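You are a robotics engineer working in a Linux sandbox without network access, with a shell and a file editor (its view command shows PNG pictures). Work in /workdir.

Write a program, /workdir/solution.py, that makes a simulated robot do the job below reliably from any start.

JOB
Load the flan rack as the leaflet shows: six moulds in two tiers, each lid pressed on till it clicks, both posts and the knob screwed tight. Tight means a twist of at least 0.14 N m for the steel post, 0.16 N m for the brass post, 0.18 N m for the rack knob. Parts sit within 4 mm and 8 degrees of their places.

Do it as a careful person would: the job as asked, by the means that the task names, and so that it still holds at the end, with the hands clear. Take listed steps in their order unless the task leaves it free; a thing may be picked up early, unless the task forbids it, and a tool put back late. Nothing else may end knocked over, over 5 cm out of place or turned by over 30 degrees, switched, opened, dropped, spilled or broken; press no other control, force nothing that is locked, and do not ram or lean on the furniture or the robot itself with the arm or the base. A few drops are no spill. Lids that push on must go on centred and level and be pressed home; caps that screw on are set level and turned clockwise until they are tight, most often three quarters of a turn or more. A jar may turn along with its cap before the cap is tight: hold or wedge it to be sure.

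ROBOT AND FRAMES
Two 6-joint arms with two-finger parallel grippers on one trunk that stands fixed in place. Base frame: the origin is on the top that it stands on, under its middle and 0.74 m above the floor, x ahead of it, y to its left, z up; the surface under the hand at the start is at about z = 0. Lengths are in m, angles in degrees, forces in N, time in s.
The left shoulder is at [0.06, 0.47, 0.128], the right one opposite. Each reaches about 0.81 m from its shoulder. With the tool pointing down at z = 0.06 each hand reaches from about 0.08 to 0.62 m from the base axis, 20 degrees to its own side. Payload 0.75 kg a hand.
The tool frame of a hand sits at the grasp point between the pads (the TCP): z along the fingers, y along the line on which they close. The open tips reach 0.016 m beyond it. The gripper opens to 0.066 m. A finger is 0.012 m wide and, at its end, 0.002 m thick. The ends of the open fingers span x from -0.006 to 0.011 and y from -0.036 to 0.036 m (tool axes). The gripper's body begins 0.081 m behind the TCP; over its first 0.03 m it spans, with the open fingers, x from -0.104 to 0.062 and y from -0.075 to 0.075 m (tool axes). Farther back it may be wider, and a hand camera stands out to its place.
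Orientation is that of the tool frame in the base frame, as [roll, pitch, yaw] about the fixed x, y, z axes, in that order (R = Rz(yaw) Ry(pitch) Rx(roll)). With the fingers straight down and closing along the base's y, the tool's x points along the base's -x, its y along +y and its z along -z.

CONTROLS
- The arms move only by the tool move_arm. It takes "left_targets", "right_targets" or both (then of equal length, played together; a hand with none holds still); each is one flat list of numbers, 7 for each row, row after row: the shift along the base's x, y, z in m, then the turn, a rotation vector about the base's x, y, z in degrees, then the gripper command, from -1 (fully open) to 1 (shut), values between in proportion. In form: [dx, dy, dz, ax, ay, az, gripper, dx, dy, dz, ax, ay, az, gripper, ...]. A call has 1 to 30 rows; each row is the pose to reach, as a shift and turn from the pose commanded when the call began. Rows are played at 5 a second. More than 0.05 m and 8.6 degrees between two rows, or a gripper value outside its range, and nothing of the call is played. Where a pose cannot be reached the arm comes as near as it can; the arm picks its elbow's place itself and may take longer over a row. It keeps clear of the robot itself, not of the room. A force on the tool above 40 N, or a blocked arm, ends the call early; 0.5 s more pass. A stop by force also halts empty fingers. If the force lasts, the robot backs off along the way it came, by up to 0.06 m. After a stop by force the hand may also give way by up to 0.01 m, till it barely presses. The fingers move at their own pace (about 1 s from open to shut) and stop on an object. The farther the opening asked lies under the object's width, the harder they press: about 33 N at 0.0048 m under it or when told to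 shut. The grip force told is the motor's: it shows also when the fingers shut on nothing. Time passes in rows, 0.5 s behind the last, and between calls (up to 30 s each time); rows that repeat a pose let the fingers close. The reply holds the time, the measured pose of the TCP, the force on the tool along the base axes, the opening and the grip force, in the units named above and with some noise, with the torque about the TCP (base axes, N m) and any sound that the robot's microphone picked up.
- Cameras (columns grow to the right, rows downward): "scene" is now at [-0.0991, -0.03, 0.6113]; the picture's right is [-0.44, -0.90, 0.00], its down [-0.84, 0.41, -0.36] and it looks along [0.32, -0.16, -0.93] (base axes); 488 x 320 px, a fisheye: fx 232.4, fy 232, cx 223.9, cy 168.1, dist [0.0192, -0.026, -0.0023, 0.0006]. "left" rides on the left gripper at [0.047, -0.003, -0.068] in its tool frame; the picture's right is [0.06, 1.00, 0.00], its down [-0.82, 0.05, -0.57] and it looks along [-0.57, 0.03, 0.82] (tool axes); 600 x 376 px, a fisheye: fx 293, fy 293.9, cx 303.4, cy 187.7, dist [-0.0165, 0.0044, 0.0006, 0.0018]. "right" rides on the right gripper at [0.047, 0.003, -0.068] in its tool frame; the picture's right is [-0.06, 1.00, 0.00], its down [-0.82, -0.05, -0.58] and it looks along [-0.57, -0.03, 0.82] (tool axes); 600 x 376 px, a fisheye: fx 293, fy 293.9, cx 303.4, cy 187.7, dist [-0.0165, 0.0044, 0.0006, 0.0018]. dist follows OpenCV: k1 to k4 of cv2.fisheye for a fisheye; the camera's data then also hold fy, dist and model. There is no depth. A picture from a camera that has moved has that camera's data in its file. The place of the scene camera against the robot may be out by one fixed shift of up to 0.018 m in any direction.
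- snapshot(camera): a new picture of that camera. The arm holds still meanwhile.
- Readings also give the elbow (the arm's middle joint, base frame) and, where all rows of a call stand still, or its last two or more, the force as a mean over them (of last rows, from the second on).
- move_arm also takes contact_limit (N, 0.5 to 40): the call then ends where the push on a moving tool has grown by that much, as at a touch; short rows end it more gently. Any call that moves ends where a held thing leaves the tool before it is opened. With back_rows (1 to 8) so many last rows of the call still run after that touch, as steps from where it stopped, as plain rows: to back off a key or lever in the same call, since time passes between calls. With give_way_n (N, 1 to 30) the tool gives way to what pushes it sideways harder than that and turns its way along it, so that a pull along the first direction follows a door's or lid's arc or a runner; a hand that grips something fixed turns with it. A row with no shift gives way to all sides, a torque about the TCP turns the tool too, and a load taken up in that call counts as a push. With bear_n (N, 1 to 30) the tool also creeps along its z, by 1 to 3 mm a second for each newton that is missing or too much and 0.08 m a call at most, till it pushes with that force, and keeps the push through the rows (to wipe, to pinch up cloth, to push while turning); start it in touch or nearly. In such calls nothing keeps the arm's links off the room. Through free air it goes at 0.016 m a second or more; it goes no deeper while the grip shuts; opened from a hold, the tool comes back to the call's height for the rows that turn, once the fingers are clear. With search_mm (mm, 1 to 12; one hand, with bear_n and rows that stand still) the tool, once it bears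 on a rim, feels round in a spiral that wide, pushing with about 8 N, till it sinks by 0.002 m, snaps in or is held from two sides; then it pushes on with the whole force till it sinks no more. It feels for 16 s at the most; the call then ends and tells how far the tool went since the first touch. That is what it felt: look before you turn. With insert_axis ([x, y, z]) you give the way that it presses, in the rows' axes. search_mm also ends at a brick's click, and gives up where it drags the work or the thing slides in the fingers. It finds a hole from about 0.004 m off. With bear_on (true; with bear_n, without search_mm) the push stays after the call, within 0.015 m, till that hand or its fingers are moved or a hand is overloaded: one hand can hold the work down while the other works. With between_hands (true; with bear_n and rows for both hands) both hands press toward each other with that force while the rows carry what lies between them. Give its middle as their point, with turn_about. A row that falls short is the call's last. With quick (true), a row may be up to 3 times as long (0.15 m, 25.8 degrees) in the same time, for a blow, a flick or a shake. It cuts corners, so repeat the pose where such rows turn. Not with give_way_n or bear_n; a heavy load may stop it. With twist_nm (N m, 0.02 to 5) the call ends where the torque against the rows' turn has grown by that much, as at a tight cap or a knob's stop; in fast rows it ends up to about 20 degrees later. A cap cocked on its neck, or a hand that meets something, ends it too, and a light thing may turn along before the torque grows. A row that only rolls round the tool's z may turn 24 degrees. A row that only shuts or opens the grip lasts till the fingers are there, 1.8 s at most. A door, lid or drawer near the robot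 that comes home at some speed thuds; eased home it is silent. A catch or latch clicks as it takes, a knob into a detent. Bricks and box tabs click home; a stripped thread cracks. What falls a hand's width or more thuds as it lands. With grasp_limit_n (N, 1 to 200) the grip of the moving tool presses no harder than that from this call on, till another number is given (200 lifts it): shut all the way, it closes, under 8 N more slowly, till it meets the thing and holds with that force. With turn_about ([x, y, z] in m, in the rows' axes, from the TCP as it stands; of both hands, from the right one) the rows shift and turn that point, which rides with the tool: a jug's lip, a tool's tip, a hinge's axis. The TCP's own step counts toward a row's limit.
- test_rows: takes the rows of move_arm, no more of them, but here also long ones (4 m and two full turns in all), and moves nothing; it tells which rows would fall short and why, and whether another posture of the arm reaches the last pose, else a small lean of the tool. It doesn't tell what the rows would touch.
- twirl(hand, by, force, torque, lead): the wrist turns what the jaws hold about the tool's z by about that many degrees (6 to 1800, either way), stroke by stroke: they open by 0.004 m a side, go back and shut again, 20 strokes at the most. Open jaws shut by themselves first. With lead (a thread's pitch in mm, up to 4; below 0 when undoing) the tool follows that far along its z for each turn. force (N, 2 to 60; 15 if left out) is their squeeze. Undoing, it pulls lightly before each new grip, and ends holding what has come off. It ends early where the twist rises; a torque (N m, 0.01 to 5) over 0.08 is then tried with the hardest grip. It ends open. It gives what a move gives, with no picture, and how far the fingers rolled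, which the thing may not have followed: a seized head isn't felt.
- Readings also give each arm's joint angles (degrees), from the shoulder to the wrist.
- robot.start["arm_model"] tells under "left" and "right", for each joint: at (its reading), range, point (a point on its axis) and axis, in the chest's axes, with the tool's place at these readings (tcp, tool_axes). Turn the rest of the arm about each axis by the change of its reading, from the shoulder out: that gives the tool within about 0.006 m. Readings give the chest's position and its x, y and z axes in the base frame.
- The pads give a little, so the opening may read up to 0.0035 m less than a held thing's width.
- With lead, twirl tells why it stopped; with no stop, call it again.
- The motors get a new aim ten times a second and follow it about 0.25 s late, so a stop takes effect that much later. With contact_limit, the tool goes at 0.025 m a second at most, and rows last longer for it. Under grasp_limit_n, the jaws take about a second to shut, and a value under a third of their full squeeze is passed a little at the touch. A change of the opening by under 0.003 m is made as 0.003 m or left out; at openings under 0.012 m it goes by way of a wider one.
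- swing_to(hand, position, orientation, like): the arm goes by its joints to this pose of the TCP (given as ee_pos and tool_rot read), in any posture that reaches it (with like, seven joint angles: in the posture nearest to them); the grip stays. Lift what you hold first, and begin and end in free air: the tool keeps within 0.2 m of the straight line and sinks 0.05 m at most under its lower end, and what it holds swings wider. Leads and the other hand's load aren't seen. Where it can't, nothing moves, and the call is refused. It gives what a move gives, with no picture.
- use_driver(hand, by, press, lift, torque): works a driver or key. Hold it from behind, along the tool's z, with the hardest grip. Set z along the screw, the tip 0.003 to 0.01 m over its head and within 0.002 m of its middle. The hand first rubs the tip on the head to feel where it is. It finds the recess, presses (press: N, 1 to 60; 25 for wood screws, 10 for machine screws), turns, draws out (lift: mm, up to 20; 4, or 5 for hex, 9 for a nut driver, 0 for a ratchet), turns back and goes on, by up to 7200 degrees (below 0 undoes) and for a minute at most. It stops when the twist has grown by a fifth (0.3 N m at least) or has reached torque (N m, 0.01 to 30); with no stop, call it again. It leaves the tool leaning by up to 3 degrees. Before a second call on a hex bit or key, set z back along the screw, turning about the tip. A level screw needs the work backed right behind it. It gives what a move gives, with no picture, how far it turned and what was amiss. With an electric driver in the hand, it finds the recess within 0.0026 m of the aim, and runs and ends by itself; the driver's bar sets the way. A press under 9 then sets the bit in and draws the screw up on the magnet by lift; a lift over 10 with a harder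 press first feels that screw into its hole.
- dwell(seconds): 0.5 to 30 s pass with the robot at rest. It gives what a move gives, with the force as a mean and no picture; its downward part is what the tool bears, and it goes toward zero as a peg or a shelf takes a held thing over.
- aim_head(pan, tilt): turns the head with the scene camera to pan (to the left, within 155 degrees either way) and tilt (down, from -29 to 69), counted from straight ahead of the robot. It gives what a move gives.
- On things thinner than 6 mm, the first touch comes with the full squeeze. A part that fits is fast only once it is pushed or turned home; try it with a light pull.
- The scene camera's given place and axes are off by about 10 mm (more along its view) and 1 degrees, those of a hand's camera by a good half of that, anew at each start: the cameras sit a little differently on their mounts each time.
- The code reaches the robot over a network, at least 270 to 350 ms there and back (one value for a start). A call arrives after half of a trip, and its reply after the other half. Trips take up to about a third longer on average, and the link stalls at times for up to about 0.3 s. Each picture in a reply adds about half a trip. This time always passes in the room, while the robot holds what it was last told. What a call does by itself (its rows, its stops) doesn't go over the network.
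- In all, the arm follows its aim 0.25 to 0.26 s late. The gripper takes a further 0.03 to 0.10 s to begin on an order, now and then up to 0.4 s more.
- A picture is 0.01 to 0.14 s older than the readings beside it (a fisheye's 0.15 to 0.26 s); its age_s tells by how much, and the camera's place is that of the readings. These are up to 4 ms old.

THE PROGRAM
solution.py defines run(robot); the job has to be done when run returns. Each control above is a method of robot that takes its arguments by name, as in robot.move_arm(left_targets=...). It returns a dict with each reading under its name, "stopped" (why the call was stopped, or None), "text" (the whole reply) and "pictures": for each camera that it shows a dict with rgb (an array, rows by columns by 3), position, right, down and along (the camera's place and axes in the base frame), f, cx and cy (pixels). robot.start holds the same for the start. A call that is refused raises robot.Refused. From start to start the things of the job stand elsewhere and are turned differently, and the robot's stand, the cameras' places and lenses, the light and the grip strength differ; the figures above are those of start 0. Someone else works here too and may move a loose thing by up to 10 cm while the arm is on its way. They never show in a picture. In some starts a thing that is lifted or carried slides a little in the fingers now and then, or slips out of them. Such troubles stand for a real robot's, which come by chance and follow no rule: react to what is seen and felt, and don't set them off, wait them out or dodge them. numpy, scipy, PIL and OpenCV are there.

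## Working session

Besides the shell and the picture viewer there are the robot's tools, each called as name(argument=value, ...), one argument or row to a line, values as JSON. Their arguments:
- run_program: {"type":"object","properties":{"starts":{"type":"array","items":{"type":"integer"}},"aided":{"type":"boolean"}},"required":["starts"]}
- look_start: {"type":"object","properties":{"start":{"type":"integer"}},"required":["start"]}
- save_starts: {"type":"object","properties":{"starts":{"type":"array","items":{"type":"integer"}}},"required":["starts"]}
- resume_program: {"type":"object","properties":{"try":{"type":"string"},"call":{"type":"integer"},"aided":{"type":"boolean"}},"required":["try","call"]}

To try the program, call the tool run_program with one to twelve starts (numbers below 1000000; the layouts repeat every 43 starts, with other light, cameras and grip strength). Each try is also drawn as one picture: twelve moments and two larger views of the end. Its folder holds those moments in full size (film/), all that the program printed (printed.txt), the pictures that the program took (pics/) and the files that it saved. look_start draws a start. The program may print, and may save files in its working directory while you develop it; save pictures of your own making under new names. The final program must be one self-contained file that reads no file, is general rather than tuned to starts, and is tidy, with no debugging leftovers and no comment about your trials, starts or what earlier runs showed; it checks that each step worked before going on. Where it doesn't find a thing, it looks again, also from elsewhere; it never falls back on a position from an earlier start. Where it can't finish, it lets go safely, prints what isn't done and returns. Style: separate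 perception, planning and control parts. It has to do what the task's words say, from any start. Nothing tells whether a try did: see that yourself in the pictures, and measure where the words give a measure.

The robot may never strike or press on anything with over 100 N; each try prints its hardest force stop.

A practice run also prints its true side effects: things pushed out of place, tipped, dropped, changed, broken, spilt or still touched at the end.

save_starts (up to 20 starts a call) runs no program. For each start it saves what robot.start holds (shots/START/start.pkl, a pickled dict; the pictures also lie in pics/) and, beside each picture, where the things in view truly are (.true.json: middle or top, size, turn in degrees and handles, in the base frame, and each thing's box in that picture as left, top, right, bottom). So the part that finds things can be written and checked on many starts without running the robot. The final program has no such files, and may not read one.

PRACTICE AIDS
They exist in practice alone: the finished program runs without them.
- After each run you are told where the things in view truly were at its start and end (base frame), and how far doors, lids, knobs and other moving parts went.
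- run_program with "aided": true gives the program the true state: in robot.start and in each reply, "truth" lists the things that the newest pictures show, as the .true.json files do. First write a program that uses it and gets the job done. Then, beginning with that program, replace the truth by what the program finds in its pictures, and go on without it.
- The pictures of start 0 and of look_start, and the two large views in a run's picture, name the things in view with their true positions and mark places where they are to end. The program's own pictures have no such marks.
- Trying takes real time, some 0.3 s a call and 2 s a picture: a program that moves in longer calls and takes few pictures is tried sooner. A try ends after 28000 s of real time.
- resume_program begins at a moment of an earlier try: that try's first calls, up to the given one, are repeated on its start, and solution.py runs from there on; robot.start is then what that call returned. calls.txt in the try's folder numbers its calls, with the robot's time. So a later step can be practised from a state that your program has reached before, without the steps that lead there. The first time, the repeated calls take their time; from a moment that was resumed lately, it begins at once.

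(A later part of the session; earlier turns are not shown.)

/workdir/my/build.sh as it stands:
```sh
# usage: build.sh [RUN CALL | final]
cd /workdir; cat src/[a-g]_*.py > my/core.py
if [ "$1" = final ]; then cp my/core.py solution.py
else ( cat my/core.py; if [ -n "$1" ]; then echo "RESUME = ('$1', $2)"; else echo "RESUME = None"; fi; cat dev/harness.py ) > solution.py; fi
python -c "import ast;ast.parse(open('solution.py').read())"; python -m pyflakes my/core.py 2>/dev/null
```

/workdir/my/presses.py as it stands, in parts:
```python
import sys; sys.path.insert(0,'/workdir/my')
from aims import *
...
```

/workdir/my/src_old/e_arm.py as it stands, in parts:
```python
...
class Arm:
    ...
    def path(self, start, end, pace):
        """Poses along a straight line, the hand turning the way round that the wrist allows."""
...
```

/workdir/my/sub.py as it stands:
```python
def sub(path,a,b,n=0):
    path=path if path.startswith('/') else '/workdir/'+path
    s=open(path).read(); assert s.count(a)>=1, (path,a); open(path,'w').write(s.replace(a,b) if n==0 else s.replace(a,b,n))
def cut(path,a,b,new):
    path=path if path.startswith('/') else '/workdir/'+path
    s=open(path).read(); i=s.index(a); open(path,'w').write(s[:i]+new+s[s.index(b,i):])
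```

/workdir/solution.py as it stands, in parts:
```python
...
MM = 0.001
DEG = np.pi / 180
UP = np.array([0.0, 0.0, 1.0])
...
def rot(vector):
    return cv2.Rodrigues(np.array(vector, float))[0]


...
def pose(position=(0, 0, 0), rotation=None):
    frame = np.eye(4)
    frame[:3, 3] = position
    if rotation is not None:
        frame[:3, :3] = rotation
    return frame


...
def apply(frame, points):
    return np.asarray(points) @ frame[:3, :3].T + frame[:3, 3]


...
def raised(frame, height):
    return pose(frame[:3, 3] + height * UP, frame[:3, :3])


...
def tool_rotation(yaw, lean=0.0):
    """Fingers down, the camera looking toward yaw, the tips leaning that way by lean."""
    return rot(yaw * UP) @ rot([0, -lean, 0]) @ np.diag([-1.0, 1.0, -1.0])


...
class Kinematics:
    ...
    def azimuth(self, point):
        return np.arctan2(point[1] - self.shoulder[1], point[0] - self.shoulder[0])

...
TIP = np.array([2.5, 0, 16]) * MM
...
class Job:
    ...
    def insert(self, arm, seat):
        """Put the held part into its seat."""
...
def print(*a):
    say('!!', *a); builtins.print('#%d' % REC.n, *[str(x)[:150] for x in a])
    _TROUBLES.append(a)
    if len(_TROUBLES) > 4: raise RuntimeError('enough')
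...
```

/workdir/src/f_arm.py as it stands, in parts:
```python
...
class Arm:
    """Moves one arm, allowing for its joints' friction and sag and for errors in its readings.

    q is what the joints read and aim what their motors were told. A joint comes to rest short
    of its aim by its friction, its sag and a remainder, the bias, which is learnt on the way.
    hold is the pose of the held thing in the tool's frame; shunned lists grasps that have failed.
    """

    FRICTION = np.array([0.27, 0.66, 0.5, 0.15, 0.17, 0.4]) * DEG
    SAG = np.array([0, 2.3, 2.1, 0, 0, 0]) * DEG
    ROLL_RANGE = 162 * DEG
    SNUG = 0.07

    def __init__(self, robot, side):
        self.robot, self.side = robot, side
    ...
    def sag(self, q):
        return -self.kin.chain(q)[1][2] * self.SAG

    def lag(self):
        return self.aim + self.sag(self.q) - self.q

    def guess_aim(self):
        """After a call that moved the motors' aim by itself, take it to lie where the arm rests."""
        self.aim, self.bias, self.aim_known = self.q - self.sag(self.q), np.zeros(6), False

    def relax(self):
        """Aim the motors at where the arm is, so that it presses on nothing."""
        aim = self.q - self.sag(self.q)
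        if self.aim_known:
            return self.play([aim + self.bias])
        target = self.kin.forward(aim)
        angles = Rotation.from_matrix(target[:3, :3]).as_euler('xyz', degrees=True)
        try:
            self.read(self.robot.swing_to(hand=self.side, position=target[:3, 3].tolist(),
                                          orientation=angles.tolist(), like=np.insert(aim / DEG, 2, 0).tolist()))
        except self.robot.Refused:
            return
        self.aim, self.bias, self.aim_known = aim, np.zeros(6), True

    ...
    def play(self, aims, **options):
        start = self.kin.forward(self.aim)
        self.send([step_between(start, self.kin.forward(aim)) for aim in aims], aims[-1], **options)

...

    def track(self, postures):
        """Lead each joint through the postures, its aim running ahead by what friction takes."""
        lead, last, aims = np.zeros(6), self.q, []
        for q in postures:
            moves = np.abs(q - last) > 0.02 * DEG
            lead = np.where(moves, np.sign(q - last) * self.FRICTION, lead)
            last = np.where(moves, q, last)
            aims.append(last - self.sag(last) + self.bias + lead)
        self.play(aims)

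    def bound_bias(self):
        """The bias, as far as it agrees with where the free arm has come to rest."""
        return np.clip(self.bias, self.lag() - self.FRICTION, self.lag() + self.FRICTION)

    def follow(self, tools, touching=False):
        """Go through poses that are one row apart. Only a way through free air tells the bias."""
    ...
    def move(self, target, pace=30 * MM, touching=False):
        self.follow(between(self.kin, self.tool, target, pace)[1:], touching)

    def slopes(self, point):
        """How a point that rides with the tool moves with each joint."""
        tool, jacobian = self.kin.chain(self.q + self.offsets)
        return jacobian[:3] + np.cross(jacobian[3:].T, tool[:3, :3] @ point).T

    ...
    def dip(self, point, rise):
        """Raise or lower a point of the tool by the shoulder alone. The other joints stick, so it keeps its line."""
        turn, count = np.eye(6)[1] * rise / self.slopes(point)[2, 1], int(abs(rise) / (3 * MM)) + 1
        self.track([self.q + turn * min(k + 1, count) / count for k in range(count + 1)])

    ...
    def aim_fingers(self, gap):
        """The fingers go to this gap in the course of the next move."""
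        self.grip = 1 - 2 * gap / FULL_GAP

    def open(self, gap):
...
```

```bash
cd /workdir && cp -r src my/src_013 && cat my/sub.py && cat > /tmp/e1.py <<'EOF'
import sys; sys.path.insert(0,'/workdir/my')
from sub import *
F='/workdir/src/f_arm.py'
sub(F,"""    q is what the joints read and aim what their motors were told. A joint comes to rest short
    of its aim by its friction, its sag and a remainder, the bias, which is learnt on the way.
""","""    q is what the joints read and aim what their motors were told. A joint comes to rest short
    of its aim by its friction, its sag and a remainder, the bias, which is learnt on the way;
    lead is that part of the aim which makes up for friction.
""")
sub(F,"""        self.aim, self.bias, self.aim_known = self.q - self.sag(self.q), np.zeros(6), False
""","""        self.aim, self.bias, self.lead, self.aim_known = self.q - self.sag(self.q), np.zeros(6), np.zeros(6), False
""")
sub(F,"""        aim = self.q - self.sag(self.q)
        if self.aim_known:
""","""        aim, self.lead = self.q - self.sag(self.q), np.zeros(6)
        if self.aim_known:
""")
cut(F,"    def track(self, postures):","    def bound_bias(self):",'''    def track(self, postures):
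        """Lead each joint through the postures, its aim running ahead by what friction takes.

        A joint that is to stand still keeps its aim, less that lead.
        """
        level, last, aims = self.aim - self.lead + self.sag(self.q), self.q, []
        self.lead = np.zeros(6)
        for q in postures:
            moves = np.abs(q - last) > 0.02 * DEG
            self.lead = np.where(moves, np.sign(q - last) * self.FRICTION, self.lead)
            last, level = np.where(moves, q, last), np.where(moves, q + self.bias, level)
            aims.append(level - self.sag(last) + self.lead)
        self.play(aims)

''')
EOF
python /tmp/e1.py && sh my/build.sh final && cat >> solution.py <<'EOF'


def run(robot):
    import pickle
    np.set_printoptions(precision=2, suppress=True, linewidth=200, sign=' ', floatmode='fixed')
    out = open('out.txt', 'w')
    arm = Arm(robot, 'right')
    last = {}
    read = arm.read
    def keep(reply):
        last.update(reply); read(reply)
    arm.read = keep
    arm.relax()
    b = [t for t in robot.start['truth'] if t['name'] == 'flan rack base'][0]
    place = np.r_[b['centre'][:2], 0.014]
    az = arm.kin.azimuth(place); R = rot(-az * UP)
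    KP = np.array([np.inf, 265, 227, np.inf, np.inf, np.inf])
    def show(label):
        print(label, 'F', R @ last['right_contact_force'], 'M', R @ last['right_wrist_torque'], 'tip', R @ (apply(arm.tool, TIP) - tip0) / MM, 'dq', (arm.q - q0)[:5] / DEG, 'lag', arm.lag()[:5] / DEG, file=out, flush=True)
    arm.aim_fingers(30 * MM)
    for lean in (0, 12):
        rotation = tool_rotation(az, lean * DEG)
        tool = pose(place - rotation @ TIP, rotation)
        arm.move(raised(tool, 0.2)); arm.move(raised(tool, 0.03)); arm.move(raised(tool, 0.015), 5 * MM)
        q0, tip0 = arm.q, apply(arm.tool, TIP)
        for k in range(12):
            z = apply(arm.tool, TIP)[2]
            arm.dip(TIP, -4 * MM); show('dip')
            if apply(arm.tool, TIP)[2] > z - 0.6 * MM:
                break
        arm.relax(); arm.play([arm.aim] * 3)
        q0, tip0, aim0 = arm.q, apply(arm.tool, TIP), arm.aim
        print('lean', lean, 'Jz', arm.slopes(TIP)[2] * 100, 'Jr', (R @ arm.slopes(TIP))[0] * 100, file=out); show('rest')
        def push(f, wrist=0, fore=0, elbow=0):
            arm.play([aim0 - f * arm.slopes(TIP)[2] / KP + np.r_[0, 0, elbow, fore, wrist, 0] * DEG] * 4); show('push %d w %.1f f %.1f e %.1f' % (f, wrist, fore, elbow))
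        try:
            for f in (5, 10, 15, 20, 25):
                push(f)
                if last['right_contact_force'][2] > 26: break
            for w in (1, 2, 0, -1, -2, 0): push(f, w)
            for w in (2, 0, -2, 0): push(f, 0, w)
            for f in (15, 10, 5, 0): push(f)
        except Trouble as t:
            print(t, file=out)
        arm.relax(); arm.move(raised(arm.tool, 0.04))
EOF
```

```text
def sub(path,a,b,n=0):
    path=path if path.startswith('/') else '/workdir/'+path
    s=open(path).read(); assert s.count(a)>=1, (path,a); open(path,'w').write(s.replace(a,b) if n==0 else s.replace(a,b,n))
def cut(path,a,b,new):
    path=path if path.startswith('/') else '/workdir/'+path
    s=open(path).read(); i=s.index(a); open(path,'w').write(s[:i]+new+s[s.index(b,i):])
```

run_program(
  starts=[3,16],
  aided=true,
)

```text
start 3: the program ran to its end; ended at 1971 s after 1202 calls; force stops 0; side effects: none; picture: runs/014_start3/film.png
truly, at the start (base frame, m): flan rack base middle [0.379, -0.065, 0.013], turned 3.0 degrees; flan mould middle [0.233, 0.34, 0.027], turned -90.0 degrees; flan mould middle [0.233, 0.25, 0.027], turned -90.0 degrees; flan mould middle [0.22, 0.157, 0.027], turned 129.0 degrees; flan mould middle [0.298, 0.1, 0.027], turned -90.0 degrees; flan mould middle [0.385, 0.089, 0.027], turned -136.0 degrees; flan mould middle [0.468, 0.1, 0.027], turned -90.0 degrees; rack shelf middle [0.406, 0.282, 0.013], turned -90.0 degrees; rack cover middle [0.406, -0.422, 0.013], turned -90.0 degrees; mould lid middle [0.233, -0.48, 0.017], turned -90.0 degrees; mould lid middle [0.233, -0.39, 0.017], turned -90.0 degrees; mould lid middle [0.053, -0.198, 0.011], turned 118.0 degrees; mould lid middle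 [0.298, -0.24, 0.017], turned -90.0 degrees; mould lid middle [0.384, -0.24, 0.017], turned -90.0 degrees; mould lid middle [0.468, -0.24, 0.017], turned -90.0 degrees; steel post middle [0.312, 0.168, 0.052], turned -90.0 degrees
truly, at the end (base frame, m): flan rack base middle [0.38, -0.064, 0.013], turned 3.0 degrees; flan mould middle [0.375, -0.121, 0.106], turned -158.0 degrees; flan mould middle [0.382, -0.121, 0.035], turned -136.0 degrees; flan mould middle [0.431, -0.042, 0.106], turned 96.0 degrees; flan mould middle [0.426, -0.034, 0.035], turned -110.0 degrees; flan mould middle [0.33, -0.038, 0.035], turned -153.0 degrees; flan mould middle [0.334, -0.033, 0.106], turned -137.0 degrees; rack shelf middle [0.38, -0.065, 0.089], turned -125.0 degrees; rack cover middle [0.379, -0.064, 0.16], turned -9.0 degrees; mould lid middle [0.334, -0.033, 0.132], turned 2.0 degrees; mould lid middle [0.426, -0.034, 0.062], turned 90.0 degrees; mould lid middle [0.431, -0.042, 0.132], turned -84.0 degrees; mould lid middle [0.33, -0.038, 0.062], turned -77.0 degrees; brass post middle [0.38, -0.064, 0.136], turned 134.0 degrees; rack knob middle [0.38, -0.064, 0.181], turned -73.0 degrees; lid tray middle [0.348, -0.36, 0.006], turned -90.0 degrees
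Trouble: the shelf is not where it was seen.
The rack is loaded.

start 16: the program ran to its end; ended at 1736 s after 1028 calls; force stops 0; side effects: none; picture: runs/014_start16/film.png
truly, at the start (base frame, m): flan rack base middle [0.324, -0.065, 0.013], turned -87.0 degrees; flan mould middle [0.157, 0.253, 0.021], turned -178.0 degrees; flan mould middle [0.245, 0.228, 0.027], turned 179.0 degrees; flan mould middle [0.233, 0.16, 0.027], turned -90.0 degrees; flan mould middle [0.307, 0.089, 0.027], turned 88.0 degrees; flan mould middle [0.384, 0.1, 0.027], turned -90.0 degrees; flan mould middle [0.468, 0.1, 0.027], turned -90.0 degrees; rack shelf middle [0.406, 0.282, 0.013], turned -90.0 degrees; rack cover middle [0.39, -0.429, 0.013], turned 177.0 degrees; mould lid middle [0.233, -0.48, 0.017], turned -90.0 degrees; mould lid middle [0.233, -0.39, 0.017], turned -90.0 degrees; mould lid middle [0.085, -0.203, 0.011], turned 37.0 degrees; mould lid middle [0.298, -0.24, 0.017], turned -90.0 degrees; mould lid middle [0.384, -0.24, 0.017], turned -90.0 degrees; mould lid middle [0.468, -0.24, 0.017], turned -90.0 degrees; steel post middle [0.312, 0.168, 0.052], turned -90.0 degrees
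truly, at the end (base frame, m): flan rack base middle [0.324, -0.065, 0.013], turned -87.0 degrees; flan mould middle [0.268, -0.069, 0.035], turned -175.0 degrees; flan mould middle [0.347, -0.014, 0.106], turned 165.0 degrees; flan mould middle [0.357, -0.111, 0.106], turned -97.0 degrees; flan mould middle [0.354, -0.112, 0.035], turned 83.0 degrees; flan mould middle [0.349, -0.015, 0.035], turned -98.0 degrees; flan mould middle [0.268, -0.072, 0.106], turned -104.0 degrees; rack shelf middle [0.324, -0.066, 0.089], turned -84.0 degrees; rack cover middle [0.323, -0.066, 0.16], turned -150.0 degrees; mould lid middle [0.347, -0.014, 0.132], turned -85.0 degrees; mould lid middle [0.268, -0.069, 0.062], turned 10.0 degrees; mould lid middle [0.354, -0.112, 0.062], turned -97.0 degrees; mould lid middle [0.357, -0.111, 0.132], turned -49.0 degrees; mould lid middle [0.268, -0.072, 0.132], turned -55.0 degrees; steel post middle [0.324, -0.065, 0.06], turned -76.0 degrees; brass post middle [0.324, -0.065, 0.136], turned -74.0 degrees
Trouble: the mould does not go into its seat.
The rack is loaded.
```

```bash
cd /workdir && ls -la solution.py my/core.py runs/014_start3/ | head -20; echo; tail -5 solution.py; echo ----; tail -5 runs/014_start3/solution.py; echo ----; grep -c "def run" solution.py runs/014_start3/solution.py; diff my/src_013/f_arm.py src/f_arm.py; echo ---; sh my/build.sh final; echo "rc $?"; python -m pyflakes --version
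```

```text
-rw-r--r-- 1 agent agent 92641 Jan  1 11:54 my/core.py
-rw-r--r-- 1 agent agent 92641 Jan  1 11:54 solution.py

runs/014_start3/:
total 1604
drwxr-xr-x  4 agent agent    4096 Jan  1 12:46 .
drwxr-xr-x 36 agent agent    4096 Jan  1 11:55 ..
-rw-r--r--  1 agent agent   25914 Jan  1  1970 calls.txt
drwxr-xr-x  2 agent agent    4096 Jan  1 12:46 film
-rw-r--r--  1 agent agent 1488907 Jan  1  1970 film.png
drwxr-xr-x  2 agent agent   12288 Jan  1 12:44 pics
-rw-r--r--  1 agent agent      65 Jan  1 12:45 printed.txt
-rw-r--r--  1 agent agent   92641 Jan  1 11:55 solution.py

    job = Job(robot)
    job.work()
    for doubt in job.doubts:
        print('Not sure: %s.' % doubt)
    print('Not done: %s.' % ', '.join(job.undone()) if job.undone() else 'The rack is loaded.')
----
    job = Job(robot)
    job.work()
    for doubt in job.doubts:
        print('Not sure: %s.' % doubt)
    print('Not done: %s.' % ', '.join(job.undone()) if job.undone() else 'The rack is loaded.')
----
solution.py:1
runs/014_start3/solution.py:1
10c10,11
<     of its aim by its friction, its sag and a remainder, the bias, which is learnt on the way.
---
>     of its aim by its friction, its sag and a remainder, the bias, which is learnt on the way;
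>     lead is that part of the aim which makes up for friction.
69c70
<         self.aim, self.bias, self.aim_known = self.q - self.sag(self.q), np.zeros(6), False
---
>         self.aim, self.bias, self.lead, self.aim_known = self.q - self.sag(self.q), np.zeros(6), np.zeros(6), False
73c74
<         aim = self.q - self.sag(self.q)
---
>         aim, self.lead = self.q - self.sag(self.q), np.zeros(6)
112,113c113,118
<         """Lead each joint through the postures, its aim running ahead by what friction takes."""
<         lead, last, aims = np.zeros(6), self.q, []
---
>         """Lead each joint through the postures, its aim running ahead by what friction takes.
> 
>         A joint that is to stand still keeps its aim, less that lead.
>         """
>         level, last, aims = self.aim - self.lead + self.sag(self.q), self.q, []
>         self.lead = np.zeros(6)
116,118c121,123
<             lead = np.where(moves, np.sign(q - last) * self.FRICTION, lead)
<             last = np.where(moves, q, last)
<             aims.append(last - self.sag(last) + self.bias + lead)
---
>             self.lead = np.where(moves, np.sign(q - last) * self.FRICTION, self.lead)
>             last, level = np.where(moves, q, last), np.where(moves, q + self.bias, level)
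>             aims.append(level - self.sag(last) + self.lead)
---
rc 1
python3.13: No module named pyflakes
```

```bash
cd /workdir && sed -i 's/; python -m pyflakes my\/core.py 2>\/dev\/null//' my/build.sh && cat > dev/press_test.py <<'EOF'


def run(robot):
    np.set_printoptions(precision=2, suppress=True, linewidth=200, sign=' ', floatmode='fixed')
    out = open('out.txt', 'w')
    arm = Arm(robot, 'right')
    last = {}
    read = arm.read
    def keep(reply):
        last.update(reply); read(reply)
    arm.read = keep
    arm.relax()
    b = [t for t in robot.start['truth'] if t['name'] == 'flan rack base'][0]
    place = np.r_[b['centre'][:2], 0.014]
    az = arm.kin.azimuth(place); R = rot(-az * UP)
    KP = np.array([np.inf, 265, 227, np.inf, np.inf, np.inf])
    def show(label):
        print(label, 'F', R @ last['right_contact_force'], 'M', R @ last['right_wrist_torque'], 'tip', R @ (apply(arm.tool, TIP) - tip0) / MM, 'dq', (arm.q - q0)[:5] / DEG, 'lag', arm.lag()[:5] / DEG, file=out, flush=True)
    arm.aim_fingers(30 * MM)
    for lean in (0, 12):
        rotation = tool_rotation(az, lean * DEG)
        tool = pose(place - rotation @ TIP, rotation)
        arm.move(raised(tool, 0.15)); arm.move(raised(tool, 0.03)); arm.move(raised(tool, 0.015), 5 * MM)
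        q0, tip0 = arm.q, apply(arm.tool, TIP)
        for k in range(12):
            z = apply(arm.tool, TIP)[2]
            arm.dip(TIP, -4 * MM); show('dip')
            if apply(arm.tool, TIP)[2] > z - 0.6 * MM:
                break
        arm.relax(); arm.play([arm.aim] * 3)
        q0, tip0, aim0 = arm.q, apply(arm.tool, TIP), arm.aim
        print('lean', lean, 'Jz', arm.slopes(TIP)[2] * 100, 'Jr', (R @ arm.slopes(TIP))[0] * 100, file=out); show('rest')
        def push(f, wrist=0, fore=0, elbow=0):
            arm.play([aim0 - f * arm.slopes(TIP)[2] / KP + np.r_[0, 0, elbow, fore, wrist, 0] * DEG] * 4); show('push %d w %.1f f %.1f e %.1f' % (f, wrist, fore, elbow))
        try:
            for f in (5, 10, 15, 20, 25):
                push(f)
                if last['right_contact_force'][2] > 26: break
            for w in (1, 2, 0, -1, -2, 0): push(f, w)
            for w in (2, 0, -2, 0): push(f, 0, w)
            for f in (15, 10, 5, 0): push(f)
        except Trouble as t:
            print(t, file=out)
        arm.relax(); arm.move(raised(arm.tool, 0.04))
EOF
sh my/build.sh final; cat dev/press_test.py >> solution.py; grep -c "def run" solution.py; python -c "import ast;ast.parse(open('solution.py').read());print('ok')"
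```

```text
2
ok
```

run_program(
  starts=[3,16],
  aided=true,
)

```text
start 3: the program ran to its end; ended at 88 s after 61 calls; force stops 0; side effects: none; picture: runs/015_start3/film.png
truly, at the start (base frame, m): flan rack base middle [0.379, -0.065, 0.013], turned 3.0 degrees; flan mould middle [0.233, 0.34, 0.027], turned -90.0 degrees; flan mould middle [0.233, 0.25, 0.027], turned -90.0 degrees; flan mould middle [0.22, 0.157, 0.027], turned 129.0 degrees; flan mould middle [0.298, 0.1, 0.027], turned -90.0 degrees; flan mould middle [0.385, 0.089, 0.027], turned -136.0 degrees; flan mould middle [0.468, 0.1, 0.027], turned -90.0 degrees; rack shelf middle [0.406, 0.282, 0.013], turned -90.0 degrees; rack cover middle [0.406, -0.422, 0.013], turned -90.0 degrees; mould lid middle [0.233, -0.48, 0.017], turned -90.0 degrees; mould lid middle [0.233, -0.39, 0.017], turned -90.0 degrees; mould lid middle [0.053, -0.198, 0.011], turned 118.0 degrees; mould lid middle [0.298, -0.24, 0.017], turned -90.0 degrees; mould lid middle [0.384, -0.24, 0.017], turned -90.0 degrees; mould lid middle [0.468, -0.24, 0.017], turned -90.0 degrees; steel post middle [0.312, 0.168, 0.052], turned -90.0 degrees
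truly, at the end (base frame, m): flan rack base middle [0.379, -0.065, 0.013], turned 3.0 degrees; flan mould middle [0.233, 0.34, 0.027], turned -90.0 degrees; flan mould middle [0.233, 0.25, 0.027], turned -90.0 degrees; flan mould middle [0.22, 0.157, 0.027], turned 129.0 degrees; flan mould middle [0.298, 0.1, 0.027], turned -90.0 degrees; flan mould middle [0.385, 0.089, 0.027], turned -136.0 degrees; flan mould middle [0.468, 0.1, 0.027], turned -90.0 degrees; rack shelf middle [0.406, 0.282, 0.013], turned -90.0 degrees; rack cover middle [0.406, -0.422, 0.013], turned -90.0 degrees; mould lid middle [0.233, -0.48, 0.017], turned -90.0 degrees; mould lid middle [0.233, -0.39, 0.017], turned -90.0 degrees; mould lid middle [0.053, -0.198, 0.011], turned 118.0 degrees; mould lid middle [0.298, -0.24, 0.017], turned -90.0 degrees; mould lid middle [0.384, -0.24, 0.017], turned -90.0 degrees; mould lid middle [0.468, -0.24, 0.017], turned -90.0 degrees; steel post middle [0.312, 0.168, 0.052], turned -90.0 degrees

start 16: the program ran to its end; ended at 103 s after 62 calls; force stops 0; side effects: none; picture: runs/015_start16/film.png
truly, at the start (base frame, m): flan rack base middle [0.324, -0.065, 0.013], turned -87.0 degrees; flan mould middle [0.157, 0.253, 0.021], turned -178.0 degrees; flan mould middle [0.245, 0.228, 0.027], turned 179.0 degrees; flan mould middle [0.233, 0.16, 0.027], turned -90.0 degrees; flan mould middle [0.307, 0.089, 0.027], turned 88.0 degrees; flan mould middle [0.384, 0.1, 0.027], turned -90.0 degrees; flan mould middle [0.468, 0.1, 0.027], turned -90.0 degrees; rack shelf middle [0.406, 0.282, 0.013], turned -90.0 degrees; rack cover middle [0.39, -0.429, 0.013], turned 177.0 degrees; mould lid middle [0.233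, -0.48, 0.017], turned -90.0 degrees; mould lid middle [0.233, -0.39, 0.017], turned -90.0 degrees; mould lid middle [0.085, -0.203, 0.011], turned 37.0 degrees; mould lid middle [0.298, -0.24, 0.017], turned -90.0 degrees; mould lid middle [0.384, -0.24, 0.017], turned -90.0 degrees; mould lid middle [0.468, -0.24, 0.017], turned -90.0 degrees; steel post middle [0.312, 0.168, 0.052], turned -90.0 degrees
truly, at the end (base frame, m): flan rack base middle [0.324, -0.065, 0.013], turned -87.0 degrees; flan mould middle [0.157, 0.253, 0.021], turned -178.0 degrees; flan mould middle [0.245, 0.228, 0.027], turned 179.0 degrees; flan mould middle [0.233, 0.16, 0.027], turned -90.0 degrees; flan mould middle [0.307, 0.089, 0.027], turned 88.0 degrees; flan mould middle [0.384, 0.1, 0.027], turned -90.0 degrees; flan mould middle [0.468, 0.1, 0.027], turned -90.0 degrees; rack shelf middle [0.406, 0.282, 0.013], turned -90.0 degrees; rack cover middle [0.39, -0.429, 0.013], turned 177.0 degrees; mould lid middle [0.233, -0.48, 0.017], turned -90.0 degrees; mould lid middle [0.233, -0.39, 0.017], turned -90.0 degrees; mould lid middle [0.085, -0.203, 0.011], turned 37.0 degrees; mould lid middle [0.298, -0.24, 0.017], turned -90.0 degrees; mould lid middle [0.384, -0.24, 0.017], turned -90.0 degrees; mould lid middle [0.468, -0.24, 0.017], turned -90.0 degrees; steel post middle [0.312, 0.168, 0.052], turned -90.0 degrees
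```

```bash
cd /workdir && for s in 3 16; do sed 's/  */ /g; s/\[ /[/g; s/ e 0.0//; s/ M \[[^]]*\]//' runs/015_start$s/out.txt; done
```

```text
dip F [4.96 -0.80 2.70] tip [-0.12 0.16 -0.10] dq [0.02 -0.04 0.08 -0.00 -0.05] lag [0.00 0.00 0.00 0.00 0.00]
lean 0 Jz [0.00 -50.65 -29.65 -0.03 0.26 -0.00] Jr [0.91 3.01 -19.23 0.38 -21.57 0.01]
rest F [-3.08 -0.13 -2.50] tip [0.00 0.00 0.00] dq [0.00 0.00 0.00 0.00 0.00] lag [0.00 0.01 -0.01 0.20 -0.01]
push 5 w 0.0 f 0.0 F [4.43 -1.09 3.60] tip [0.34 1.11 -0.10] dq [-0.00 0.08 -0.12 0.30 0.03] lag [0.00 0.48 0.49 -0.10 -0.05]
push 10 w 0.0 f 0.0 F [1.63 0.52 3.70] tip [0.42 1.17 -1.90] dq [0.01 0.07 0.25 0.30 -0.32] lag [0.00 0.00 0.00 0.00 0.00]
push 15 w 0.0 f 0.0 F [2.45 -0.36 2.90] tip [0.23 1.41 -2.50] dq [0.03 0.00 0.48 0.30 -0.48] lag [0.00 0.00 0.00 0.00 0.00]
push 20 w 0.0 f 0.0 F [1.14 0.65 4.00] tip [0.23 1.41 -2.80] dq [0.03 -0.00 0.54 0.30 -0.54] lag [0.00 0.00 0.00 0.00 0.00]
push 25 w 0.0 f 0.0 F [1.19 0.43 3.70] tip [0.12 1.34 -3.00] dq [0.02 0.07 0.46 0.30 -0.43] lag [0.00 0.00 0.00 0.00 0.00]
push 25 w 1.0 f 0.0 F [0.06 -0.72 2.50] tip [0.19 1.27 -3.40] dq [0.02 0.08 0.52 0.30 -0.50] lag [0.00 0.00 0.00 0.00 0.00]
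push 25 w 2.0 f 0.0 F [-3.59 -0.29 0.20] tip [-0.52 1.05 -4.28] dq [-0.01 0.28 0.35 0.31 -0.13] lag [0.00 0.00 0.00 0.00 0.00]
push 25 w 0.0 f 0.0 F [-1.25 0.29 1.70] tip [-0.60 0.99 -4.38] dq [-0.02 0.26 0.40 0.31 -0.17] lag [0.00 0.00 0.00 0.00 0.00]
push 25 w -1.0 f 0.0 F [-1.26 -0.99 2.30] tip [-0.60 0.99 -4.58] dq [-0.02 0.25 0.45 0.31 -0.21] lag [0.00 0.00 0.00 0.00 0.00]
push 25 w -2.0 f 0.0 F [-0.93 0.54 1.20] tip [-0.60 0.99 -4.68] dq [-0.02 0.25 0.47 0.31 -0.23] lag [0.00 0.00 0.00 0.00 0.00]
push 25 w 0.0 f 0.0 F [0.04 -0.86 0.60] tip [-0.57 1.27 -4.88] dq [0.01 0.26 0.50 0.31 -0.26] lag [0.00 0.00 0.00 0.00 0.00]
push 25 w 0.0 f 2.0 F [-1.03 0.34 1.20] tip [-0.67 1.21 -4.97] dq [0.01 0.33 0.40 0.31 -0.13] lag [0.00 0.00 0.00 0.00 0.00]
push 25 w 0.0 f 0.0 F [-1.53 -0.32 0.90] tip [-0.67 1.21 -5.07] dq [0.01 0.33 0.42 0.31 -0.15] lag [0.00 0.00 0.00 0.00 0.00]
push 25 w 0.0 f -2.0 F [-1.33 -0.41 1.40] tip [-0.67 1.21 -5.27] dq [0.01 0.32 0.46 0.31 -0.19] lag [0.00 0.00 0.00 0.00 0.00]
push 25 w 0.0 f 0.0 F [-1.37 0.45 1.20] tip [-0.67 1.21 -5.37] dq [0.01 0.32 0.49 0.31 -0.21] lag [0.00 0.00 0.00 0.00 0.00]
push 15 w 0.0 f 0.0 F [-1.28 0.01 0.50] tip [-0.63 0.99 -5.57] dq [-0.02 0.33 0.51 0.31 -0.24] lag [0.00 0.00 0.00 0.00 0.00]
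push 10 w 0.0 f 0.0 F [-1.39 0.31 0.60] tip [-0.71 0.94 -5.67] dq [-0.03 0.31 0.57 0.31 -0.28] lag [0.00 0.00 0.00 0.00 0.00]
push 5 w 0.0 f 0.0 F [-1.01 0.48 0.40] tip [-0.71 0.94 -5.87] dq [-0.03 0.31 0.61 0.31 -0.32] lag [0.03 0.25 -0.25 -0.11 0.31]
push 0 w 0.0 f 0.0 F [-3.08 -0.13 -1.50] tip [-1.10 0.21 -4.57] dq [-0.03 0.33 0.32 0.11 0.05] lag [0.03 -0.32 -0.33 0.09 -0.06]
dip F [-2.09 0.39 1.60] tip [1.17 0.01 -2.60] dq [0.01 0.35 -0.05 -0.03 -0.40] lag [-0.17 0.66 0.43 0.08 -0.09]
dip F [-2.73 0.39 2.20] tip [0.44 0.01 -5.80] dq [0.01 0.66 0.04 -0.03 -0.50] lag [-0.17 0.71 0.33 0.08 0.01]
dip F [-1.05 1.34 2.60] tip [-0.16 -0.14 -8.31] dq [-0.01 0.93 0.04 -0.02 -0.48] lag [-0.16 0.74 0.33 0.07 -0.02]
dip F [1.34 1.05 3.50] tip [-0.34 -0.27 -10.11] dq [-0.02 1.11 0.10 -0.02 -0.61] lag [-0.14 0.84 0.27 0.07 0.12]
dip F [0.97 -0.26 2.70] tip [-0.20 -0.28 -11.41] dq [-0.03 1.24 0.15 -0.02 -0.79] lag [-0.14 0.88 0.24 0.07 0.29]
dip F [-6.16 -0.91 3.60] tip [-2.26 -0.35 -13.41] dq [-0.03 1.46 0.08 -0.01 -0.24] lag [-0.13 0.79 0.30 0.06 -0.25]
dip F [-3.86 -0.11 6.10] tip [-2.26 -0.35 -13.51] dq [-0.03 1.47 0.09 -0.01 -0.26] lag [-0.13 1.01 0.30 0.06 -0.24]
lean 12 Jz [0.00 -51.56 -31.02 -0.01 -3.79 0.00] Jr [-0.53 -11.18 -33.84 -0.19 -21.24 -0.00]
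rest F [5.86 0.80 -0.60] tip [0.00 0.00 0.00] dq [0.00 0.00 0.00 0.00 0.00] lag [-0.18 -0.11 0.39 0.05 0.01]
push 5 w 0.0 f 0.0 F [5.97 0.50 6.20] tip [-0.25 -0.05 -0.10] dq [-0.01 0.02 -0.04 0.00 0.11] lag [-0.18 0.42 0.82 0.05 -0.10]
push 10 w 0.0 f 0.0 F [-0.01 0.50 7.70] tip [-0.27 -0.03 -0.10] dq [-0.00 -0.22 0.45 -0.00 -0.53] lag [-0.18 1.22 0.72 0.05 0.54]
push 15 w 0.0 f 0.0 F [5.52 0.91 13.60] tip [-0.34 0.05 -0.10] dq [0.01 -0.23 0.47 -0.00 -0.54] lag [-0.19 1.79 1.10 0.05 0.55]
push 20 w 0.0 f 0.0 F [-2.68 0.18 14.60] tip [-0.34 0.05 -0.10] dq [-0.00 -0.23 0.47 0.02 -0.54] lag [-0.18 2.35 1.49 0.03 0.55]
push 25 w 0.0 f 0.0 F [-1.90 0.79 20.20] tip [-0.44 -0.01 -0.20] dq [-0.01 -0.18 0.39 0.02 -0.41] lag [-0.17 2.85 1.96 0.03 0.42]
push 25 w 1.0 f 0.0 F [4.02 1.52 18.20] tip [-0.44 -0.04 -0.20] dq [0.03 -0.18 0.39 -0.08 -0.41] lag [-0.21 2.85 1.96 0.14 1.42]
push 25 w 2.0 f 0.0 F [3.74 0.91 18.20] tip [-4.12 -0.45 -0.31] dq [0.02 -0.22 0.35 -0.18 0.68] lag [-0.20 2.88 2.00 0.23 1.34]
push 25 w 0.0 f 0.0 F [-0.62 0.15 24.90] tip [-4.26 -0.41 -0.51] dq [-0.01 -0.23 0.40 -0.07 0.63] lag [-0.17 2.87 1.92 0.13 -0.61]
push 25 w -1.0 f 0.0 F [-3.82 1.45 29.20] tip [-4.11 -0.49 -0.50] dq [-0.00 -0.39 0.71 -0.14 0.17] lag [-0.18 3.03 1.61 0.19 -1.16]
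push 25 w -2.0 f 0.0 F [-7.56 0.54 26.80] tip [-0.44 -0.46 -0.20] dq [-0.01 -0.30 0.63 -0.12 -0.73] lag [-0.17 2.95 1.70 0.18 -1.26]
push 25 w 0.0 f 0.0 F [-2.43 0.50 21.00] tip [-0.51 -0.55 -0.20] dq [0.03 -0.32 0.65 -0.26 -0.74] lag [-0.21 2.99 1.70 0.31 0.75]
push 25 w 0.0 f 2.0 F [-2.09 -1.39 22.10] tip [-0.28 -0.57 0.11] dq [-0.59 -0.31 0.59 1.54 -0.69] lag [0.41 2.98 1.76 0.51 0.71]
push 25 w 0.0 f 0.0 F [-1.35 0.59 22.10] tip [-0.54 -0.49 -0.20] dq [-0.07 -0.26 0.54 0.04 -0.58] lag [-0.11 2.93 1.81 0.01 0.59]
push 25 w 0.0 f -2.0 F [-1.52 1.60 22.60] tip [-0.66 -0.55 -0.30] dq [0.22 -0.28 0.60 -0.83 -0.62] lag [-0.40 2.95 1.75 -1.12 0.63]
push 25 w 0.0 f 0.0 F [-1.90 0.15 18.60] tip [-0.59 -0.44 -0.30] dq [0.16 -0.26 0.57 -0.62 -0.61] lag [-0.34 2.93 1.78 0.67 0.62]
push 15 w 0.0 f 0.0 F [-2.20 0.05 11.20] tip [-0.49 -0.51 -0.20] dq [0.03 -0.19 0.41 -0.26 -0.42] lag [-0.22 1.75 1.16 0.31 0.43]
push 10 w 0.0 f 0.0 F [3.39 0.38 8.10] tip [-0.49 -0.49 -0.20] dq [0.01 -0.19 0.41 -0.18 -0.42] lag [-0.19 1.19 0.77 0.23 0.43]
push 5 w 0.0 f 0.0 F [-2.97 0.21 2.80] tip [-0.99 -0.52 -0.10] dq [-0.08 -0.17 0.32 0.06 -0.15] lag [-0.10 0.61 0.46 -0.01 0.16]
push 0 w 0.0 f 0.0 F [-3.60 0.85 -1.40] tip [-2.55 -0.50 -0.10] dq [-0.06 -0.14 0.20 0.01 0.44] lag [-0.12 0.02 0.18 0.04 -0.43]
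dip F [-2.58 -0.25 2.90] tip [-0.44 0.00 -2.69] dq [0.00 0.33 -0.01 -0.00 -0.01] lag [-0.01 0.66 0.20 -0.02 -0.13]
dip F [-4.95 1.19 1.30] tip [-1.39 0.18 -6.67] dq [0.02 0.73 0.10 -0.00 -0.13] lag [-0.03 0.58 0.08 -0.02 -0.01]
dip F [-5.63 -0.33 1.10] tip [-2.38 0.35 -9.94] dq [0.04 1.22 -0.07 -0.00 0.15] lag [-0.05 0.50 0.25 -0.02 -0.29]
dip F [-7.70 0.83 1.70] tip [-1.58 0.15 -11.75] dq [-0.03 1.37 0.04 0.11 -0.31] lag [0.02 0.85 0.15 -0.12 0.17]
dip F [-3.62 -1.05 3.40] tip [-1.61 0.15 -11.84] dq [-0.03 1.44 -0.06 0.11 -0.18] lag [0.02 0.92 0.26 -0.12 0.03]
lean 0 Jz [0.00 -48.11 -26.89 0.04 0.82 0.00] Jr [-0.10 -11.05 -33.07 -0.01 -21.56 -0.00]
rest F [-3.19 0.31 -1.40] tip [0.00 0.00 0.00] dq [0.00 0.00 0.00 0.00 0.00] lag [-0.04 -0.11 0.16 -0.02 -0.35]
push 5 w 0.0 f 0.0 F [0.67 0.44 1.30] tip [0.75 0.21 -0.21] dq [0.02 0.01 0.01 0.00 -0.23] lag [-0.07 0.39 0.49 -0.02 -0.13]
push 10 w 0.0 f 0.0 F [3.55 0.41 9.30] tip [0.75 0.24 -0.51] dq [-0.02 0.04 0.03 0.11 -0.27] lag [-0.03 0.89 0.81 -0.12 -0.08]
push 15 w 0.0 f 0.0 F [0.11 0.19 11.90] tip [0.72 0.33 -0.62] dq [-0.01 -0.03 0.17 0.11 -0.44] lag [-0.04 1.48 1.01 -0.13 0.09]
push 20 w 0.0 f 0.0 F [-0.69 0.15 15.60] tip [0.75 0.33 -0.62] dq [-0.01 -0.10 0.29 0.11 -0.59] lag [-0.04 2.07 1.24 -0.13 0.24]
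push 25 w 0.0 f 0.0 F [6.26 -0.45 22.80] tip [0.81 0.47 -0.73] dq [0.01 -0.15 0.40 0.11 -0.75] lag [-0.05 2.64 1.47 -0.13 0.40]
push 25 w 1.0 f 0.0 F [8.49 0.52 17.10] tip [0.81 0.47 -0.72] dq [0.01 -0.15 0.40 0.11 -0.75] lag [-0.05 2.64 1.47 -0.13 1.40]
push 25 w 2.0 f 0.0 F [7.11 1.18 16.20] tip [-2.22 0.36 -0.48] dq [-0.05 -0.09 0.27 0.22 0.22] lag [0.00 2.58 1.59 -0.24 1.43]
push 25 w 0.0 f 0.0 F [-0.47 -0.19 21.50] tip [-2.22 0.38 -0.58] dq [-0.09 -0.08 0.28 0.32 0.20] lag [0.04 2.55 1.57 -0.33 -0.56]
push 25 w -1.0 f 0.0 F [-1.03 -0.07 25.20] tip [-2.16 0.38 -0.59] dq [-0.09 -0.21 0.50 0.32 -0.09] lag [0.04 2.68 1.34 -0.34 -1.26]
push 25 w -2.0 f 0.0 F [-5.68 0.11 29.90] tip [-2.13 0.26 -0.61] dq [-0.01 -0.49 0.98 0.10 -0.69] lag [-0.03 2.96 0.87 -0.12 -1.66]
push 25 w 0.0 f 0.0 F [-6.57 0.01 21.50] tip [-2.19 0.26 -0.60] dq [-0.01 -0.36 0.76 0.10 -0.40] lag [-0.03 2.83 1.10 -0.12 0.04]
push 25 w 0.0 f 2.0 F [-5.20 -1.72 19.80] tip [-2.27 0.47 -0.69] dq [-0.67 -0.30 0.70 1.73 -0.30] lag [0.63 2.77 1.15 0.25 -0.06]
push 25 w 0.0 f 0.0 F [-5.11 -0.59 20.10] tip [-2.24 0.30 -0.59] dq [-0.05 -0.23 0.53 0.22 -0.10] lag [0.01 2.70 1.32 -0.23 -0.25]
push 25 w 0.0 f -2.0 F [-5.50 1.66 19.50] tip [-2.04 0.13 -0.39] dq [0.52 -0.21 0.47 -1.20 -0.06] lag [-0.57 2.69 1.38 -0.82 -0.29]
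push 25 w 0.0 f 0.0 F [-1.31 -0.38 22.50] tip [-2.13 0.36 -0.59] dq [0.14 -0.21 0.49 -0.22 -0.09] lag [-0.18 2.68 1.35 0.21 -0.27]
push 15 w 0.0 f 0.0 F [1.16 -0.32 12.70] tip [-2.16 0.26 -0.39] dq [0.08 -0.23 0.49 -0.11 -0.06] lag [-0.12 1.66 0.68 0.09 -0.29]
push 10 w 0.0 f 0.0 F [-2.66 0.42 8.80] tip [-2.19 0.12 -0.29] dq [0.06 -0.24 0.49 -0.11 -0.05] lag [-0.11 1.16 0.34 0.09 -0.30]
push 5 w 0.0 f 0.0 F [-5.63 0.39 1.70] tip [-2.27 0.09 -0.19] dq [0.02 -0.26 0.51 -0.01 -0.05] lag [-0.06 0.66 -0.01 -0.01 -0.31]
push 0 w 0.0 f 0.0 F [-4.27 0.32 -0.60] tip [-1.97 0.43 0.01] dq [0.01 -0.29 0.52 0.10 -0.13] lag [-0.05 0.18 -0.36 -0.12 -0.23]
dip F [-4.01 -1.18 1.60] tip [-1.28 0.23 -3.71] dq [0.04 0.45 -0.03 -0.04 0.19] lag [-0.05 0.76 -0.06 0.06 0.09]
dip F [-4.79 0.58 2.00] tip [-2.67 0.07 -8.62] dq [-0.01 1.04 -0.07 0.05 0.33] lag [0.00 0.61 -0.03 -0.03 -0.05]
dip F [-9.72 1.18 5.80] tip [-2.86 0.10 -9.72] dq [-0.01 1.22 -0.16 0.05 0.44] lag [-0.00 1.03 0.06 -0.03 -0.16]
dip F [-7.85 -0.23 7.90] tip [-2.78 0.16 -9.82] dq [0.00 1.24 -0.17 0.04 0.43] lag [-0.01 1.19 0.09 -0.03 -0.15]
lean 12 Jz [0.00 -47.94 -30.00 0.00 -3.68 0.00] Jr [0.01 -10.89 -35.66 0.01 -21.26 -0.00]
rest F [-0.47 -0.19 -1.40] tip [0.00 0.00 0.00] dq [0.00 0.00 0.00 0.00 0.00] lag [0.02 0.09 -0.06 -0.09 0.13]
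push 5 w 0.0 f 0.0 F [4.24 -0.46 4.70] tip [0.14 0.19 -0.10] dq [0.02 -0.02 0.07 -0.01 -0.15] lag [-0.00 0.63 0.24 -0.09 0.28]
push 10 w 0.0 f 0.0 F [2.86 -0.17 9.00] tip [0.14 0.22 -0.20] dq [-0.01 -0.01 0.08 0.11 -0.17] lag [0.03 1.14 0.62 -0.20 0.30]
push 15 w 0.0 f 0.0 F [0.69 -0.15 13.80] tip [0.23 0.28 -0.30] dq [-0.01 0.01 0.06 0.13 -0.17] lag [0.04 1.63 1.01 -0.23 0.30]
push 20 w 0.0 f 0.0 F [2.26 -1.27 17.70] tip [0.17 0.36 -0.40] dq [-0.00 0.01 0.09 0.13 -0.19] lag [0.02 2.15 1.37 -0.22 0.33]
push 25 w 0.0 f 0.0 F [3.07 -0.50 21.60] tip [0.25 0.41 -0.50] dq [0.00 0.03 0.07 0.13 -0.20] lag [0.02 2.65 1.76 -0.22 0.33]
push 25 w 1.0 f 0.0 F [2.25 0.39 17.90] tip [0.12 0.41 -0.50] dq [0.07 0.01 0.11 -0.06 -0.22] lag [-0.05 2.67 1.73 -0.03 1.35]
push 25 w 2.0 f 0.0 F [5.97 0.91 17.80] tip [-1.88 0.49 -0.70] dq [-0.00 0.09 -0.07 0.17 0.59] lag [0.03 2.59 1.90 -0.26 1.55]
push 25 w 0.0 f 0.0 F [2.09 1.01 23.80] tip [-1.88 0.49 -0.80] dq [-0.01 0.10 -0.07 0.19 0.57] lag [0.03 2.57 1.88 -0.29 -0.44]
push 25 w -1.0 f 0.0 F [-1.77 0.16 28.00] tip [-1.83 0.46 -0.80] dq [0.00 -0.01 0.13 0.15 0.28] lag [0.02 2.67 1.68 -0.24 -1.14]
push 25 w -2.0 f 0.0 F [-8.70 0.53 30.60] tip [-1.83 0.41 -0.70] dq [-0.01 -0.18 0.45 0.18 -0.16] lag [0.03 2.85 1.37 -0.27 -1.71]
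push 25 w 0.0 f 0.0 F [-1.50 0.10 23.60] tip [-1.74 0.46 -0.70] dq [-0.01 -0.17 0.42 0.18 -0.15] lag [0.03 2.83 1.40 -0.27 0.28]
push 25 w 0.0 f 2.0 F [-1.60 -1.76 23.20] tip [-1.99 0.40 -0.80] dq [-0.49 -0.15 0.41 1.51 -0.07] lag [0.51 2.82 1.41 0.39 0.20]
push 25 w 0.0 f 0.0 F [-6.35 0.40 19.70] tip [-1.83 0.41 -0.70] dq [-0.13 -0.07 0.23 0.50 0.14] lag [0.15 2.73 1.59 -0.59 -0.01]
push 25 w 0.0 f -2.0 F [0.69 2.60 24.60] tip [-1.62 0.58 -0.60] dq [0.54 -0.06 0.19 -1.33 0.15] lag [-0.52 2.72 1.63 -0.77 -0.02]
push 25 w 0.0 f 0.0 F [0.56 0.24 24.80] tip [-1.66 0.57 -0.70] dq [0.14 -0.10 0.29 -0.20 0.01] lag [-0.12 2.77 1.53 0.10 0.13]
push 15 w 0.0 f 0.0 F [-4.75 -0.59 12.30] tip [-1.80 0.38 -0.50] dq [0.13 -0.09 0.21 -0.24 0.17] lag [-0.11 1.72 0.86 0.15 -0.04]
push 10 w 0.0 f 0.0 F [-0.80 0.31 8.30] tip [-1.83 0.24 -0.40] dq [0.11 -0.10 0.21 -0.24 0.19] lag [-0.09 1.21 0.48 0.14 -0.05]
push 5 w 0.0 f 0.0 F [-3.47 0.01 4.70] tip [-1.83 0.24 -0.30] dq [0.11 -0.11 0.21 -0.24 0.20] lag [-0.09 0.71 0.11 0.14 -0.07]
push 0 w 0.0 f 0.0 F [-2.43 1.16 -1.10] tip [-1.02 0.79 0.20] dq [0.09 -0.13 0.16 0.00 0.07] lag [-0.07 0.22 -0.22 -0.09 0.06]
```

```bash
cd /workdir && head -12 runs/015_start3/calls.txt | cut -c1-400; grep -l search_mm runs/01[0-4]_*/calls.txt runs/01[0-3]_*/trace.txt; grep -h -B3 -A3 "search_mm" runs/013_*/trace.txt | cut -c1-200 | head -30; grep -h "out of reach" runs/01[13]_*/trace.txt | cut -c1-420 | head -5
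```

```text
1 0.9 s swing_to
2 4.5 s move_arm
3 5.6 s move_arm
4 6.6 s move_arm
5 7.6 s move_arm
6 8.7 s swing_to
7 10.1 s move_arm
8 11.8 s move_arm
9 12.8 s move_arm
10 13.8 s move_arm
11 14.9 s move_arm
12 15.9 s move_arm
runs/010_start0/trace.txt
runs/011_start12/trace.txt
runs/011_start16/trace.txt
runs/011_start5/trace.txt
runs/013_start16/trace.txt
#179   before [ 0.8 -2.2  5.2] lid-mould [-1. -3.] z 42 tilt 3/3
#180      press 14 {} z 78.82
#181      > move_arm the right tool went since the first touch: [-0.0001, 0.0014, -0.0041] | heard: snap | stopped in row 3 (right hand): it sank and bears again, or is held from two sides; the comman
#181      press 8 {'search_mm': 4} z 75.01
#181   lowered [ 2.4  0.3  0.7] ['snap'] lid-mould [ 1. -1.] z 37 tilt 2/2
#183   pressed lid-mould [ 0.  0.] z 37 tilt 0/0
#188      sight_rack rack shot 188 sup 0.61 61 d [-0.1  0.6  2.1] [-0.5  0.5 -1. ]
#808      > move_arm right hand out of reach, approached as far as the arm can: row 6 (row 6: the arm would meet the robot's body; short by 0.012 m and 0.0 degrees)
#812      > move_arm right hand out of reach, approached as far as the arm can: row 2 (row 2: the arm would meet the robot's body; short by 0.005 m and 0.0 degrees)
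#813      > move_arm right hand out of reach, approached as far as the arm can: row 1 (row 1: the arm would meet the robot's body; short by 0.009 m and 1.0 degrees)
#814      > move_arm right hand out of reach, approached as far as the arm can: row 1 (row 1: the arm would meet the robot's body; short by 0.012 m and 1.0 degrees)
#851      > move_arm right hand out of reach, approached as far as the arm can: row 6 (row 6: the arm would meet the robot's body; short by 0.011 m and 1.0 degrees)
```

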